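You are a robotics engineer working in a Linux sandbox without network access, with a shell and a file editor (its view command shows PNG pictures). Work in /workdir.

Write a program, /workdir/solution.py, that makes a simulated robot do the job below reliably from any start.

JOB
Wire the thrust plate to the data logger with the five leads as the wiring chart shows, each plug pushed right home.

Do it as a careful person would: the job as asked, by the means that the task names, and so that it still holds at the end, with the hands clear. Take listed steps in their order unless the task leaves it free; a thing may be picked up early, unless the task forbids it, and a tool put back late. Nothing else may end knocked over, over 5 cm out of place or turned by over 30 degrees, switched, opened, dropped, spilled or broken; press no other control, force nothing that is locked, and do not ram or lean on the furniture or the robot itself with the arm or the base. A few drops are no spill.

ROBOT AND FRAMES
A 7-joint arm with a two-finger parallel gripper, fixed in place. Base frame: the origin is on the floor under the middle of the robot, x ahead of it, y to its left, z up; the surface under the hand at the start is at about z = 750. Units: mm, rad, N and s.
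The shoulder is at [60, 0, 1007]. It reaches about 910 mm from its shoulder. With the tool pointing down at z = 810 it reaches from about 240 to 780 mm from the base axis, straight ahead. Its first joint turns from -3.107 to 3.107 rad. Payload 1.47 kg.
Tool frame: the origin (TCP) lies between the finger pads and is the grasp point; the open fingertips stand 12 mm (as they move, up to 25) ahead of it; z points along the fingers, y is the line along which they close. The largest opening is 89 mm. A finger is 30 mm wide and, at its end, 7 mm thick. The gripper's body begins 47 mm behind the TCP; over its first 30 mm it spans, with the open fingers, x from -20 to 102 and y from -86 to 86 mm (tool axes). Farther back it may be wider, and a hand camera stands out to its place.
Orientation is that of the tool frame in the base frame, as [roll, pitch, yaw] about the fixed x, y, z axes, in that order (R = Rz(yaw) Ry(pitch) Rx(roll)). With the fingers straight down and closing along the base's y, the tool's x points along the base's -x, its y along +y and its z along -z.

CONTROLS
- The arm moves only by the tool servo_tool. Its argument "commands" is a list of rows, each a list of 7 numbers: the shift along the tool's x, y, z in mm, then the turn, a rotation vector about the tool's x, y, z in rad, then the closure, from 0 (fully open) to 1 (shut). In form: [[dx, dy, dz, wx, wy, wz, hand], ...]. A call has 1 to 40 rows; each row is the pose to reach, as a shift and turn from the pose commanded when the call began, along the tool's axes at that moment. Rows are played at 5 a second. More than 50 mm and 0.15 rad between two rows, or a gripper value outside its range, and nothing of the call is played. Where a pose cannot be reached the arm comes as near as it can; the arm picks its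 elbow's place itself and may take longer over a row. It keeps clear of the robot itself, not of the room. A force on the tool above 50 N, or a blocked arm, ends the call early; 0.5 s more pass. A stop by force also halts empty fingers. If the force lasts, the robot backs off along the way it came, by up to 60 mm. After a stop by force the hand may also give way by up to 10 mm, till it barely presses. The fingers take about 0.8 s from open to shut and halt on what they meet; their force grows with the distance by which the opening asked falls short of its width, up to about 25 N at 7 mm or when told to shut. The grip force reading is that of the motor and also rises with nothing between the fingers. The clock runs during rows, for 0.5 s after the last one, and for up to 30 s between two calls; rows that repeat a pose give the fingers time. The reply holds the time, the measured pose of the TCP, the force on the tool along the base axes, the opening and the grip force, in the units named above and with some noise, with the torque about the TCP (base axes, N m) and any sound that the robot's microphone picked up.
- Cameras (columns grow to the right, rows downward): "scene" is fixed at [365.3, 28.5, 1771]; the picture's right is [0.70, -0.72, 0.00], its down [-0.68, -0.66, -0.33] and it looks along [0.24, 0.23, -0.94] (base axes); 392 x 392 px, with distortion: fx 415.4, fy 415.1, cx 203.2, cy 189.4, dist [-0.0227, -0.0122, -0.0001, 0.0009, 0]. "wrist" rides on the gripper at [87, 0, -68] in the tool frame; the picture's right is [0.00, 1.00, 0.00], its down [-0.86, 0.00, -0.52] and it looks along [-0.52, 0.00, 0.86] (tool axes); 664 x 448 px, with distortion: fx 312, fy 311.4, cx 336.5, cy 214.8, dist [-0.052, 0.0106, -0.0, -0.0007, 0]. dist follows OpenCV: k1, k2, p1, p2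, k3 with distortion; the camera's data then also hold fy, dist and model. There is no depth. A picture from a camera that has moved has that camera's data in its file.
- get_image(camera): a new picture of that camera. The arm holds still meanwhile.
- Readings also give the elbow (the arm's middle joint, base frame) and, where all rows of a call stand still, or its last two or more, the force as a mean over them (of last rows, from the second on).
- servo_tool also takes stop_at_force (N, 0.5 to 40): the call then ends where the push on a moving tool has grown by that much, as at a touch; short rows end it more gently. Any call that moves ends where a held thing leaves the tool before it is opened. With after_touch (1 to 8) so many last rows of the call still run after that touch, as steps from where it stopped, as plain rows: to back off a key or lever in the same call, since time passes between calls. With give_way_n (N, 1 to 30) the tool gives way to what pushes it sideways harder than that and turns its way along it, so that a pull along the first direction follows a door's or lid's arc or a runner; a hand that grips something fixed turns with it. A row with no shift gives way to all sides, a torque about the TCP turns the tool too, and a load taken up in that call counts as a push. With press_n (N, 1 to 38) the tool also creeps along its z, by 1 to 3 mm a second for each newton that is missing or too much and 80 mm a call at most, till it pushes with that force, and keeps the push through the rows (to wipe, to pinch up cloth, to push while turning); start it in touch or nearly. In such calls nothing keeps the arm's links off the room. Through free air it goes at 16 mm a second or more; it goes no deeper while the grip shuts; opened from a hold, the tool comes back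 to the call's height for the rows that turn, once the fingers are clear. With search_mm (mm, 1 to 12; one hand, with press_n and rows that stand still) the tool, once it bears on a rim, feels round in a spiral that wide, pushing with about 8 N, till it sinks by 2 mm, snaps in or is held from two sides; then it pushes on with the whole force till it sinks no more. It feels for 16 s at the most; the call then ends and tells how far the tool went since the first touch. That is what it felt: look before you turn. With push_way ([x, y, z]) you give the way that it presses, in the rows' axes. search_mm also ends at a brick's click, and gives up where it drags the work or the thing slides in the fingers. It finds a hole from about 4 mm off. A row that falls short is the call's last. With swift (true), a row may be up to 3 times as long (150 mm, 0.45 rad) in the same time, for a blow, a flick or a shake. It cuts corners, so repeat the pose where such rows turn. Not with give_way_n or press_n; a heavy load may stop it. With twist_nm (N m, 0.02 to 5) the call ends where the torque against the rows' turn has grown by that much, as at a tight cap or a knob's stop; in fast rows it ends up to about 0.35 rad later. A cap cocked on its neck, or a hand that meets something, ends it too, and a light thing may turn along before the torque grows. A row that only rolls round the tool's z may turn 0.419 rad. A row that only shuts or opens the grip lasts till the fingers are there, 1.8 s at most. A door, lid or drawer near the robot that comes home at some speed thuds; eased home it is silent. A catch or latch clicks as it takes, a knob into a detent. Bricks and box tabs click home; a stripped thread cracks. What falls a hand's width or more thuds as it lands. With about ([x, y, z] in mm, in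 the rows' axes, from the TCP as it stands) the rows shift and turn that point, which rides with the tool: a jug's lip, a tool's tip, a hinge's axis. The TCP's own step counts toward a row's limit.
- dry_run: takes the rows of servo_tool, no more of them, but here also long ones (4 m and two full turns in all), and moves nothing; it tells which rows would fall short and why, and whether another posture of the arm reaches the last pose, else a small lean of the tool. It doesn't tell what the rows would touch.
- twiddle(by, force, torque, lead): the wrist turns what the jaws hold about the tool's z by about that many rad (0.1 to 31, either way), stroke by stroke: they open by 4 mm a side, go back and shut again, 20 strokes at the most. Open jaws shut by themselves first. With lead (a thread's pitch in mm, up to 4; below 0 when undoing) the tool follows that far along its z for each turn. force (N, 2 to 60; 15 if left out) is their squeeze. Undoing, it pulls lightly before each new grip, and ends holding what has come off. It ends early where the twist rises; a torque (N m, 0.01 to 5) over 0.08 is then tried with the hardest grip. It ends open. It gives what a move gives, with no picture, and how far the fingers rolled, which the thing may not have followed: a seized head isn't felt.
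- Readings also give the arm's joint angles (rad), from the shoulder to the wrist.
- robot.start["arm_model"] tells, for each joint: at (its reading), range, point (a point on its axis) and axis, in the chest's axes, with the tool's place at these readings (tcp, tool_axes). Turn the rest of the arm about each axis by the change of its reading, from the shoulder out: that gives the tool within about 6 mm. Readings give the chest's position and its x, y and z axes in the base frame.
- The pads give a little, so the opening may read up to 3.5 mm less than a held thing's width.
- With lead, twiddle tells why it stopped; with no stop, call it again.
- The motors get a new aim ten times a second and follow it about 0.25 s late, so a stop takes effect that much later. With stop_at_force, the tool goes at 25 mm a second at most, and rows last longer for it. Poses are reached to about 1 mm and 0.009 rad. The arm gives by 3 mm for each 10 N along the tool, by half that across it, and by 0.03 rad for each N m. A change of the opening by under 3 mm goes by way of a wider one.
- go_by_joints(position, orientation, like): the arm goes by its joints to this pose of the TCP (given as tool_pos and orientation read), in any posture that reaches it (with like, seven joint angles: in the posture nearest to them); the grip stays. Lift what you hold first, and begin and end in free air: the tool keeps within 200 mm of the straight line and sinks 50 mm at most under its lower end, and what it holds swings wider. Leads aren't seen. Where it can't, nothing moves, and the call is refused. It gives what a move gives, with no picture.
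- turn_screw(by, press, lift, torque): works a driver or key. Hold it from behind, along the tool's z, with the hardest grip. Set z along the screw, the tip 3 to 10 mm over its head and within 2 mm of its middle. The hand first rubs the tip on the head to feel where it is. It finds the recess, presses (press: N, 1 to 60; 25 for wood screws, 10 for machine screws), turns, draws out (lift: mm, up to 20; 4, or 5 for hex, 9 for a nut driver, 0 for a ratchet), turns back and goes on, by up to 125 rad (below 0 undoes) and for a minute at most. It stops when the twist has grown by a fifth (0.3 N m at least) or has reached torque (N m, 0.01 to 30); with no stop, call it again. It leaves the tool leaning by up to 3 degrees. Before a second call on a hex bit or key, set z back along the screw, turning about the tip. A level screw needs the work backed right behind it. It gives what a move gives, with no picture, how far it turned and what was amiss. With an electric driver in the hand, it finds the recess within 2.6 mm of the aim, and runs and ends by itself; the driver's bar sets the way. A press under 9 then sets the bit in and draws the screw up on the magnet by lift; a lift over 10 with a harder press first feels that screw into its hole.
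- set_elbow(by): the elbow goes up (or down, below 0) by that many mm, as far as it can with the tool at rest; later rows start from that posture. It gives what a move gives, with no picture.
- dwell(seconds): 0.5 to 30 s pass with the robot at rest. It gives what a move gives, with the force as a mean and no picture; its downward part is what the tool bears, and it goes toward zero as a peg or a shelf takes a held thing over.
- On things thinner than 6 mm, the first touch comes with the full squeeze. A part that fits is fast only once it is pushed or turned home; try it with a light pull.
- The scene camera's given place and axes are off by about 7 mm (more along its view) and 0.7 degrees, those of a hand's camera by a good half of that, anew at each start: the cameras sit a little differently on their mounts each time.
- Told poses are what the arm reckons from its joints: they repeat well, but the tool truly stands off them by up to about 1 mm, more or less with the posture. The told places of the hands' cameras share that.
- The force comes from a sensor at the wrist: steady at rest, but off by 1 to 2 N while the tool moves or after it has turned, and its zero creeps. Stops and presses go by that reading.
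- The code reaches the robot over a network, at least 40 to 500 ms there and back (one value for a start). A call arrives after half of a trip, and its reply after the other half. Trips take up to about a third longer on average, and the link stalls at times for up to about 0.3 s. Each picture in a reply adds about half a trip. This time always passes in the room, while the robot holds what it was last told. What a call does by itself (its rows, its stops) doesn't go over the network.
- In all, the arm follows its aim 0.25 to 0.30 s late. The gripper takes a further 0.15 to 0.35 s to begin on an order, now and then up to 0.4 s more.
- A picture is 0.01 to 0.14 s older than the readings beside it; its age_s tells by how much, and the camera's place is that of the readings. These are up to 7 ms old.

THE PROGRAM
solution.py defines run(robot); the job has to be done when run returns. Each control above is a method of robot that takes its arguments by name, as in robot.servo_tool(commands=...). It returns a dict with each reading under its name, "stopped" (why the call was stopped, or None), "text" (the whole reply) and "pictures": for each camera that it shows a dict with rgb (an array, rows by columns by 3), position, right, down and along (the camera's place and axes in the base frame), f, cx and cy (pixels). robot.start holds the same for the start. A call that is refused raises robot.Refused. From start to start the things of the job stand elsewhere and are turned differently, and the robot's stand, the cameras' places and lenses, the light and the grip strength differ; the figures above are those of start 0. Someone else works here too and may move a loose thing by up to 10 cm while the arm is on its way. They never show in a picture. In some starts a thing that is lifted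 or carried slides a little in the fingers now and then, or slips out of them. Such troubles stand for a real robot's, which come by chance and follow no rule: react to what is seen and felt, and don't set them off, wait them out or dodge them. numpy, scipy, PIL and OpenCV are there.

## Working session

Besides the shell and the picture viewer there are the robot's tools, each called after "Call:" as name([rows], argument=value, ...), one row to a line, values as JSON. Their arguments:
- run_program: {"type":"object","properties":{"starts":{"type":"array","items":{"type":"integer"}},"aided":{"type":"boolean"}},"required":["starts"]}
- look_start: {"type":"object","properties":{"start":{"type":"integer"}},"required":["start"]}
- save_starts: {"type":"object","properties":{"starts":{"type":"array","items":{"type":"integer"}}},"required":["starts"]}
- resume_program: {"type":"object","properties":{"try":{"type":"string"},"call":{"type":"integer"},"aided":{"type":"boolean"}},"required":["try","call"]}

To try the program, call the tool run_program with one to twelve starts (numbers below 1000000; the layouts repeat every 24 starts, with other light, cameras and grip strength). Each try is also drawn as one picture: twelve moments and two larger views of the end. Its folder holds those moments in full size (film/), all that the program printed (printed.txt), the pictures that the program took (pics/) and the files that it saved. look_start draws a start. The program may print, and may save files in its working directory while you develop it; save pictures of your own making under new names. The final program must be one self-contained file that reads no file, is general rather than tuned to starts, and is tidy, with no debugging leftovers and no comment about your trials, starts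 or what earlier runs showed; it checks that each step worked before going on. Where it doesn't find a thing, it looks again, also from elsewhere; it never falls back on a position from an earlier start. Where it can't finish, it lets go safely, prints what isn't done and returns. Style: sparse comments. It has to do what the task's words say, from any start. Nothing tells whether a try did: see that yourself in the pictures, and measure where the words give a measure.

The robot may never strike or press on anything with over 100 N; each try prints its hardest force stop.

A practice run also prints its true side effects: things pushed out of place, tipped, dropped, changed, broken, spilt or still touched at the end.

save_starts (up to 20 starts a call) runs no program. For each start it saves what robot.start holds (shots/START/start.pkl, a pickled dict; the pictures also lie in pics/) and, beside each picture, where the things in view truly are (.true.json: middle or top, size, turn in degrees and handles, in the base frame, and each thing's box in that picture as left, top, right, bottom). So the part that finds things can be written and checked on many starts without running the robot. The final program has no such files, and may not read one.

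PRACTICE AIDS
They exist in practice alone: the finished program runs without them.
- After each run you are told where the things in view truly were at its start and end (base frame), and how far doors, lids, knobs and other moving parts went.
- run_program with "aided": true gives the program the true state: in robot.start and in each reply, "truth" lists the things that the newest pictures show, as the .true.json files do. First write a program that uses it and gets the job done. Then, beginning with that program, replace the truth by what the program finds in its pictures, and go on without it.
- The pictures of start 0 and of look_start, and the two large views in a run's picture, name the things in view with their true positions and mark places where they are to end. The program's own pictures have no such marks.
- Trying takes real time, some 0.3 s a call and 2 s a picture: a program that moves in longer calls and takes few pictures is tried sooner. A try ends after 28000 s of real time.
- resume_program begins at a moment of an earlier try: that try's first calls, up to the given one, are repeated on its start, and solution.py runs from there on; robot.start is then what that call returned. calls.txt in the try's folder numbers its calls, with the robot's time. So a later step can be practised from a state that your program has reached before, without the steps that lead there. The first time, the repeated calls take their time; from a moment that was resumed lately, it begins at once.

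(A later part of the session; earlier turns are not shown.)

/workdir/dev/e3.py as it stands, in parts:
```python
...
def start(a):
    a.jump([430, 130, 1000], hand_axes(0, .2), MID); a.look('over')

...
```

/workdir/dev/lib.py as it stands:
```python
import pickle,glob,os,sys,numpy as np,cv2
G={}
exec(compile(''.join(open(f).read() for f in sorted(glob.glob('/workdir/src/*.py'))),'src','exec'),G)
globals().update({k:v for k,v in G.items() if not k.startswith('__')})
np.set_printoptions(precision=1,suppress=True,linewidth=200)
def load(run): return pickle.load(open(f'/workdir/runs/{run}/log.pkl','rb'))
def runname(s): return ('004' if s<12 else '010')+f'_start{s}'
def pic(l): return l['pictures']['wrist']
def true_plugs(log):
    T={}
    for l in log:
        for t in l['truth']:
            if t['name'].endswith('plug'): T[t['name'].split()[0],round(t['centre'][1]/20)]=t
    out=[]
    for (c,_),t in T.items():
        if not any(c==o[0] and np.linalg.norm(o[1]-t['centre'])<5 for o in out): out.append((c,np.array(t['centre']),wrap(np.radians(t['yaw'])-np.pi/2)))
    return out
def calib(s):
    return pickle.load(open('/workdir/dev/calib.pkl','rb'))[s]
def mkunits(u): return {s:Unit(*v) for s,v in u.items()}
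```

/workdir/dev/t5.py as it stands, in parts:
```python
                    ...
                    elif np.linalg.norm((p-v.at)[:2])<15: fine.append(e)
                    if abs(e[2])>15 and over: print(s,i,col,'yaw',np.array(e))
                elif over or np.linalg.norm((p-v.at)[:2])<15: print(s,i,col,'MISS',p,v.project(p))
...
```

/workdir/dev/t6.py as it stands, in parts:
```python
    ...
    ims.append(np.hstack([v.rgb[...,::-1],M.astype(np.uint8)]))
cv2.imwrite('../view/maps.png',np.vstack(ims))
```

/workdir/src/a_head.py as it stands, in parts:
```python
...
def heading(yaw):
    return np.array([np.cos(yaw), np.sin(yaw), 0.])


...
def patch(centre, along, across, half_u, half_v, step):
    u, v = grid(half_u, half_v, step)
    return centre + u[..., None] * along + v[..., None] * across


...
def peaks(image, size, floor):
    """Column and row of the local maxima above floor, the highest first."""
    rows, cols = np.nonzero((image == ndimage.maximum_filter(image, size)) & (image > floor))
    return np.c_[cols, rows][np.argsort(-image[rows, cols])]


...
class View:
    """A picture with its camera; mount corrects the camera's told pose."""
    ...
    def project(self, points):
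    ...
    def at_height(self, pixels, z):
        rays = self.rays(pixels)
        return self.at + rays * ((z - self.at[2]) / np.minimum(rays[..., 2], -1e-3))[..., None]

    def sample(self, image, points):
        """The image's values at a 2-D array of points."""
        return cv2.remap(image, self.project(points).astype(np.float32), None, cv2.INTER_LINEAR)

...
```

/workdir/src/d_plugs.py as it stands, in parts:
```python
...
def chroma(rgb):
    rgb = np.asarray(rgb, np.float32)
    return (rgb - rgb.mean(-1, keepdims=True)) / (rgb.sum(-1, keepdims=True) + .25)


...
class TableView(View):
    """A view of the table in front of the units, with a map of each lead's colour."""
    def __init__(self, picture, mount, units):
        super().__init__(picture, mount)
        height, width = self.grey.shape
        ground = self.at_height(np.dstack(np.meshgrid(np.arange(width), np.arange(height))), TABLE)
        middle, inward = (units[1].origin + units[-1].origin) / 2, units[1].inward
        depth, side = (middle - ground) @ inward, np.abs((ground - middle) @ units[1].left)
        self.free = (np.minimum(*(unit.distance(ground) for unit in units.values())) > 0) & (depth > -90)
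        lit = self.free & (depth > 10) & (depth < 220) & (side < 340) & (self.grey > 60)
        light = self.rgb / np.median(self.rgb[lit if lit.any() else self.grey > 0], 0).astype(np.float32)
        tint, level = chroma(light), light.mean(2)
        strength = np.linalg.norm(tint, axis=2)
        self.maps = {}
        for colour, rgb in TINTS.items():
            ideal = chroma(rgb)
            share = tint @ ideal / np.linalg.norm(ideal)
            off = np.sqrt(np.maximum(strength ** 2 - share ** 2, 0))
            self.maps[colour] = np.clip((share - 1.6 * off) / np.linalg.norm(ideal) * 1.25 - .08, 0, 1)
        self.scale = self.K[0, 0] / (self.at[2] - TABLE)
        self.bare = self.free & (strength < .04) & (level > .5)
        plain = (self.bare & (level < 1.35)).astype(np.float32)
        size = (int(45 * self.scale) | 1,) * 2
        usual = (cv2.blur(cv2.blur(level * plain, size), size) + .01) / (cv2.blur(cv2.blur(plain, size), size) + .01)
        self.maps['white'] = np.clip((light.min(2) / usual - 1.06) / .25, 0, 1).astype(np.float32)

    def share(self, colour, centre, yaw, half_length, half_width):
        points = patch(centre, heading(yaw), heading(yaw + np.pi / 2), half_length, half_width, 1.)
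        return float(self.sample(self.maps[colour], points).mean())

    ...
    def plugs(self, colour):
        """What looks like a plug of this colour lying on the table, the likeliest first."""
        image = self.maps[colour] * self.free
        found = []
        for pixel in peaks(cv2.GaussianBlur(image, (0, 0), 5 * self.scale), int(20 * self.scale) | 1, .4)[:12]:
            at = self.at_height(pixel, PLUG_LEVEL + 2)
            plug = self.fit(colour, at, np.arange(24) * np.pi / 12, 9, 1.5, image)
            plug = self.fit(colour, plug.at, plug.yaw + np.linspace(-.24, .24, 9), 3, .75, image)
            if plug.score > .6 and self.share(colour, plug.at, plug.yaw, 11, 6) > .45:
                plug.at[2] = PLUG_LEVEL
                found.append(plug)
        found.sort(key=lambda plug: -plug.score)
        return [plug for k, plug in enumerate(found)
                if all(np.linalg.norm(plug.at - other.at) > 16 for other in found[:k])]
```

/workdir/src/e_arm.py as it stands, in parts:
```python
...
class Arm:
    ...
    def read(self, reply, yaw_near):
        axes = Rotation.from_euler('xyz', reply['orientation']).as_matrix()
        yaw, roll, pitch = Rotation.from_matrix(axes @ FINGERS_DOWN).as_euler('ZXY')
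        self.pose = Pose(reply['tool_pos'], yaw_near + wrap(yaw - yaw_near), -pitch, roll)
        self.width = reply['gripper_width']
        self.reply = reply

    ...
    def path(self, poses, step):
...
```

View /workdir/view/maps.png

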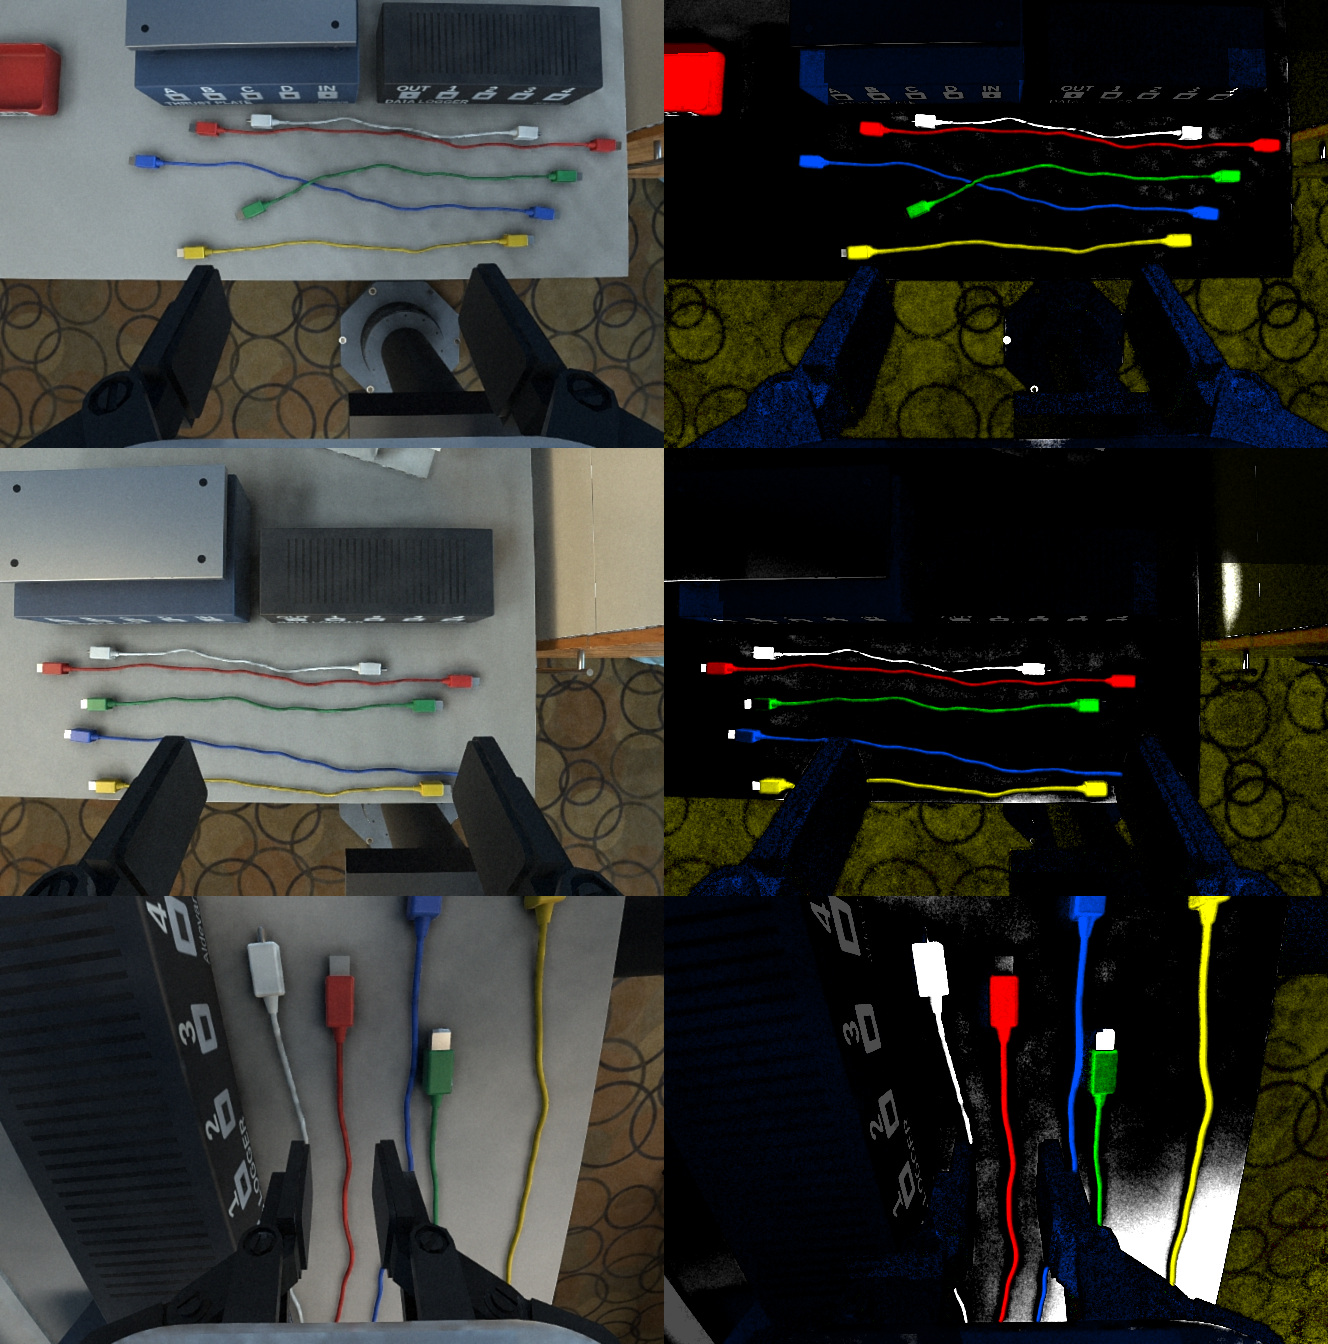

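```bash
cd /workdir && python3 - <<'E'
s=open('src/d_plugs.py').read()
s=s.replace("""            self.maps[colour] = np.clip((share - 1.6 * off) / np.linalg.norm(ideal) * 1.25 - .08, 0, 1)
""","""            self.maps[colour] = np.clip((share - off) / np.linalg.norm(ideal) * (1 + 1.2 * level) - .2, 0, 1) * lit
""")
s=s.replace("""        lit = self.free & (depth > 10) & (depth < 220) & (side < 340) & (self.grey > 60)
        light = self.rgb / np.median(self.rgb[lit if lit.any() else self.grey > 0], 0).astype(np.float32)
        tint, level = chroma(light), light.mean(2)
        strength = np.linalg.norm(tint, axis=2)
""","""        top = self.free & (depth > 10) & (depth < 220) & (side < 340) & (self.grey > 60)
        light = self.rgb / np.median(self.rgb[top if top.any() else self.grey > 0], 0).astype(np.float32)
        tint, level = chroma(light), light.mean(2)
        strength, lit = np.linalg.norm(tint, axis=2), np.clip(light.max(2) * 6 - 1.5, 0, 1)
""")
s=s.replace("""        self.bare = self.free & (strength < .04) & (level > .5)
        plain = (self.bare & (level < 1.35)).astype(np.float32)
""","""        self.plain = plain = (self.free & (strength < .045) & (level > .45)).astype(np.float32)
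""")
s=s.replace("""        for pixel in peaks(cv2.GaussianBlur(image, (0, 0), 5 * self.scale), int(20 * self.scale) | 1, .4)[:12]:
            at = self.at_height(pixel, PLUG_LEVEL + 2)
""","""        blobs = cv2.GaussianBlur(image, (0, 0), 5 * self.scale) - cv2.GaussianBlur(image, (0, 0), 16 * self.scale)
        for pixel in peaks(blobs, int(20 * self.scale) | 1, .22)[:12]:
            at = self.at_height(pixel, PLUG_LEVEL + 2)
            if self.sample(self.plain, patch(at, heading(0), heading(np.pi / 2), 32, 32, 2.)).mean() < .2:
                continue
""")
s=s.replace("plug.score > .6 and self.share(colour, plug.at, plug.yaw, 11, 6) > .45","plug.score > .66 and self.share(colour, plug.at, plug.yaw, 11, 6) > .4")
open('src/d_plugs.py','w').write(s)
s=open('dev/t5.py').read()
s=s.replace("if abs(e[2])>15 and over:","if abs(e[2])>15 and (over or np.linalg.norm((p-v.at)[:2])<15):")
open('dev/t5.py','w').write(s)
E
cd dev && time python3 t5.py
```

```text
1 5 white FALSE [620.51 -95.01 757.5 ] 0.70 [553.07 114.29]
1 5 white FALSE [584.33 -95.14 757.5 ] 0.66 [553.81 138.39]
2 5 white FALSE [139.81 161.33 757.5 ] 0.76 [381.89 433.93]
2 5 white FALSE [381.46 151.66 757.5 ] 0.67 [390.18 273.06]
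3 5 white FALSE [285.93  74.23 757.5 ] 0.77 [442.88 343.89]
3 5 white FALSE [284.95 188.89 757.5 ] 0.69 [364.1  344.63]
3 5 yellow yaw [   9.39    0.87 -108.27    0.68    0.      3.  ]
3 5 yellow MISS [328.  -3. 758.] [495.76 315.1 ]
4 5 yellow MISS [353. 438. 757.] [192.84 296.58]
5 5 white FALSE [602.17 655.46 757.5 ] 0.73 [ 47.37 128.43]
5 5 white FALSE [282.58 203.45 757.5 ] 0.71 [355.22 350.1 ]
5 5 white FALSE [283.1  163.85 757.5 ] 0.68 [383.14 349.63]
5 5 green MISS [416. 575. 757.] [ 98.41 255.2 ]
5 5 green FALSE [416.4  560.85 757.5 ] 0.73 [107.47 255.04]
5 5 blue MISS [312.  14. 757.] [487.49 328.23]
13 7 white FALSE [ 77.81 147.77 757.5 ] 0.76 [421.15 434.85]
13 9 white FALSE [464.8 311.4 757.5] 0.86 [370.62 419.9 ]
15 7 white FALSE [ 67.74  57.27 757.5 ] 0.73 [422.81 414.53]
16 7 white FALSE [ 76.75 161.04 757.5 ] 0.79 [420.66 428.03]
19 11 white yaw [ -0.53   0.16 179.97   0.87   1.    19.  ]
23 9 white FALSE [461.82 169.61 757.5 ] 0.73 [299.78 370.41]
1.3949198722839355
coarse 0 188 
 [[  -5.82   -1.28    0.41    2.27    9.39]
 [  -3.49   -1.83    0.04    1.54    4.63]
 [-108.27   -1.31    0.22    1.51    3.72]
 [   0.68    0.86    0.9     0.96    0.97]]
coarse 1 48 
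 [[ 0.15  1.    2.45  4.38  5.93]
 [-3.55 -2.21 -0.06  1.95  2.99]
 [-8.99 -2.69 -0.36  2.38  3.39]
 [ 0.88  0.92  0.94  0.96  0.97]]
fine 0 48 
 [[-2.85 -2.06 -1.01  0.06  0.76]
 [-2.32 -1.51 -0.21  1.14  1.93]
 [-0.77 -0.58 -0.11  0.34  1.11]
 [ 0.93  0.94  0.97  0.98  0.98]]
fine 1 24 
 [[ -0.53  -0.2    0.72   1.74   2.42]
 [ -3.46  -1.9   -0.09   1.77   2.46]
 [-11.16  -1.4   -0.05   1.14 179.97]
 [  0.87   0.89   0.93   0.96   0.97]]
real	3m8.935s
user	2m58.521s
sys	0m9.849s
```

```bash
cd /workdir/dev && cat > t7.py <<'E'
from lib import *
ims=[]
for s in (14,15,16,19,20,23):
    log=load(runname(s)); m,U=calib(s); U=mkunits(U); P=true_plugs(log)
    for i in range(8,len(log)):
        v0=View(pic(log[i]),m)
        for c,p,y in P:
            if c=='white' and np.linalg.norm((p-v0.at)[:2])<15:
                v=TableView(pic(log[i]),m,U); im=np.ascontiguousarray(v.rgb[...,::-1]); im=cv2.resize(im,None,fx=2,fy=2,interpolation=cv2.INTER_CUBIC)
                M=cv2.resize(cv2.cvtColor((v.maps['white']*255*np.where(v.free,1,.4)).astype(np.uint8),cv2.COLOR_GRAY2BGR),None,fx=2,fy=2)
                for f in v.plugs('white')[:1]:
                    q=v.project([f.at+[0,0,2]+f.along*a+f.across*b for a,b in ((14,8.5),(22,0),(14,-8.5),(-14,-8.5),(-14,8.5))])*2+.5
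                    cv2.polylines(M,[q.round().astype(np.int32)],True,(0,0,255),1); cv2.putText(M,'%d %.2f'%(s,f.score),tuple(int(a) for a in q[0]+[-60,-30]),0,.5,(0,255,255))
                u,w=(v.project(p)*2).astype(int); w=max(w,110)
                ims.append(np.hstack([im[w-110:w+150,u-85:u+85],M[w-110:w+150,u-85:u+85]]))
while len(ims)%4: ims.append(ims[0]*0)
cv2.imwrite('../view/maps.png',np.vstack([np.hstack(ims[i:i+4]) for i in range(0,len(ims),4)]))
E
python3 t7.py
```

```text
(no output)
```

View /workdir/view/maps.png

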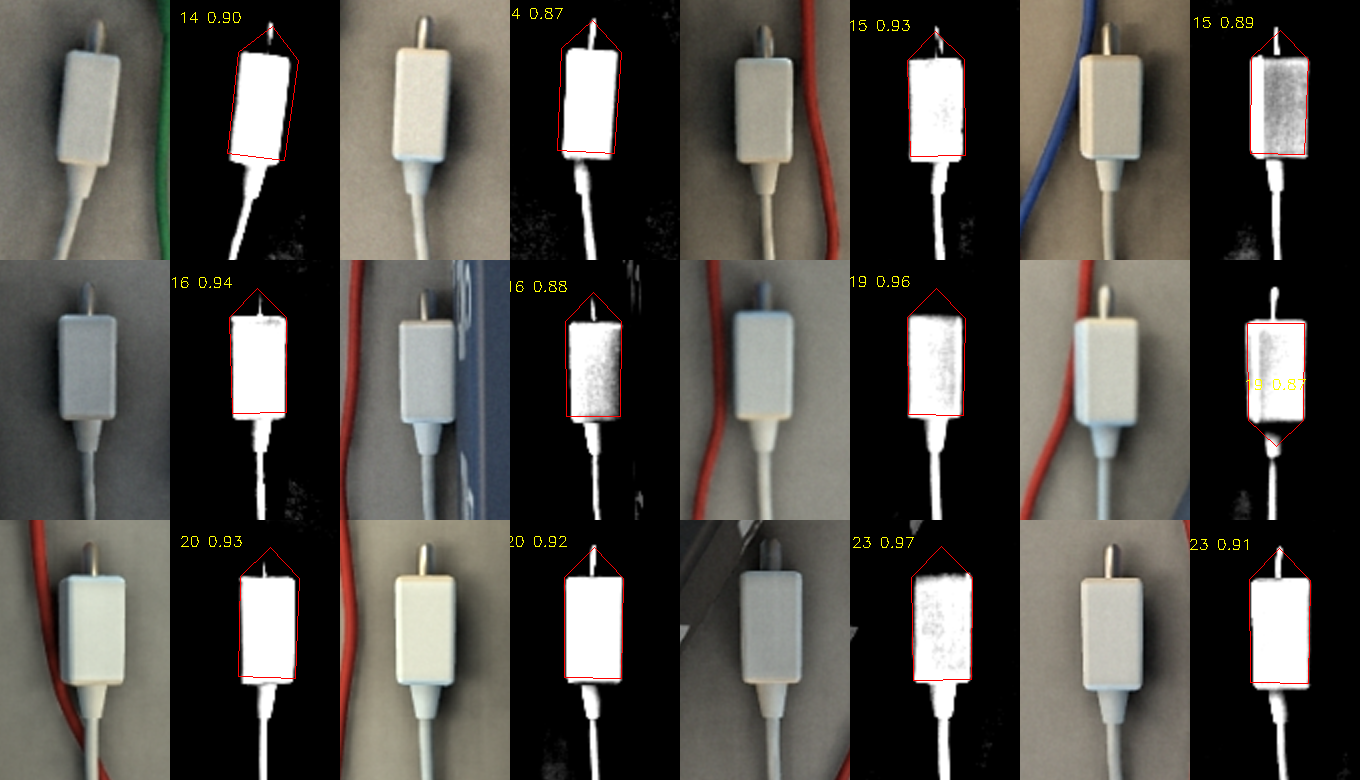

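```bash
cd /workdir/dev && cat > t8.py <<'E'
from lib import *
s=15
log=load(runname(s)); m,U=calib(s); U=mkunits(U); print(U[-1].origin)
ims=[]
for i in range(len(log)):
    v=View(pic(log[i]),m)
    if i in (0,3,7) or (i>7 and v.at[1]<-20):
        im=np.ascontiguousarray(v.rgb[...,::-1]); o=U[-1].origin
        for y in (-400,-450):
            q=v.project([[o[0]+x,o[1]+y,925] for x in np.arange(-200,300,10)])
            cv2.polylines(im,[q.round().astype(np.int32)],False,(0,0,255) if y==-400 else (255,0,0),1)
        for x in (-100,0):
            q=v.project([[o[0]+x,o[1]+y,925] for y in np.arange(-600,-350,10)])
            cv2.polylines(im,[q.round().astype(np.int32)],False,(0,255,0) if x==0 else (0,255,255),1)
        ims.append(im)
ims=ims[:4]
while len(ims)%2: ims.append(ims[0]*0)
cv2.imwrite('../view/maps.png',np.vstack([np.hstack(ims[i:i+2]) for i in range(0,len(ims),2)]))
E
python3 t8.py; cd ..; python3 - <<'E'
import cv2,numpy as np,pickle,sys
sys.path.insert(0,'dev')
from lib import *
ims=[]
for s in (0,3,6,15):
    d=pickle.load(open(f'shots/{s}/start.pkl','rb')); v=View(d['pictures']['wrist']); m,U=calib(s); o=U[-1][0]
    im=np.ascontiguousarray(v.rgb[...,::-1])
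    for y in (-400,-450):
        q=v.project([[o[0]+x,o[1]+y,925] for x in np.arange(-200,300,10)]); cv2.polylines(im,[q.round().astype(np.int32)],False,(0,0,255) if y==-400 else (255,0,0),1)
    for x in (-100,0):
        q=v.project([[o[0]+x,o[1]+y,925] for y in np.arange(-600,-350,10)]); cv2.polylines(im,[q.round().astype(np.int32)],False,(0,255,0) if x==0 else (0,255,255),1)
    ims.append(im)
cv2.imwrite('view/maps.png',np.hstack([ims[0],ims[3]]))
E
```

```text
[533.  133.3 784.2]
```

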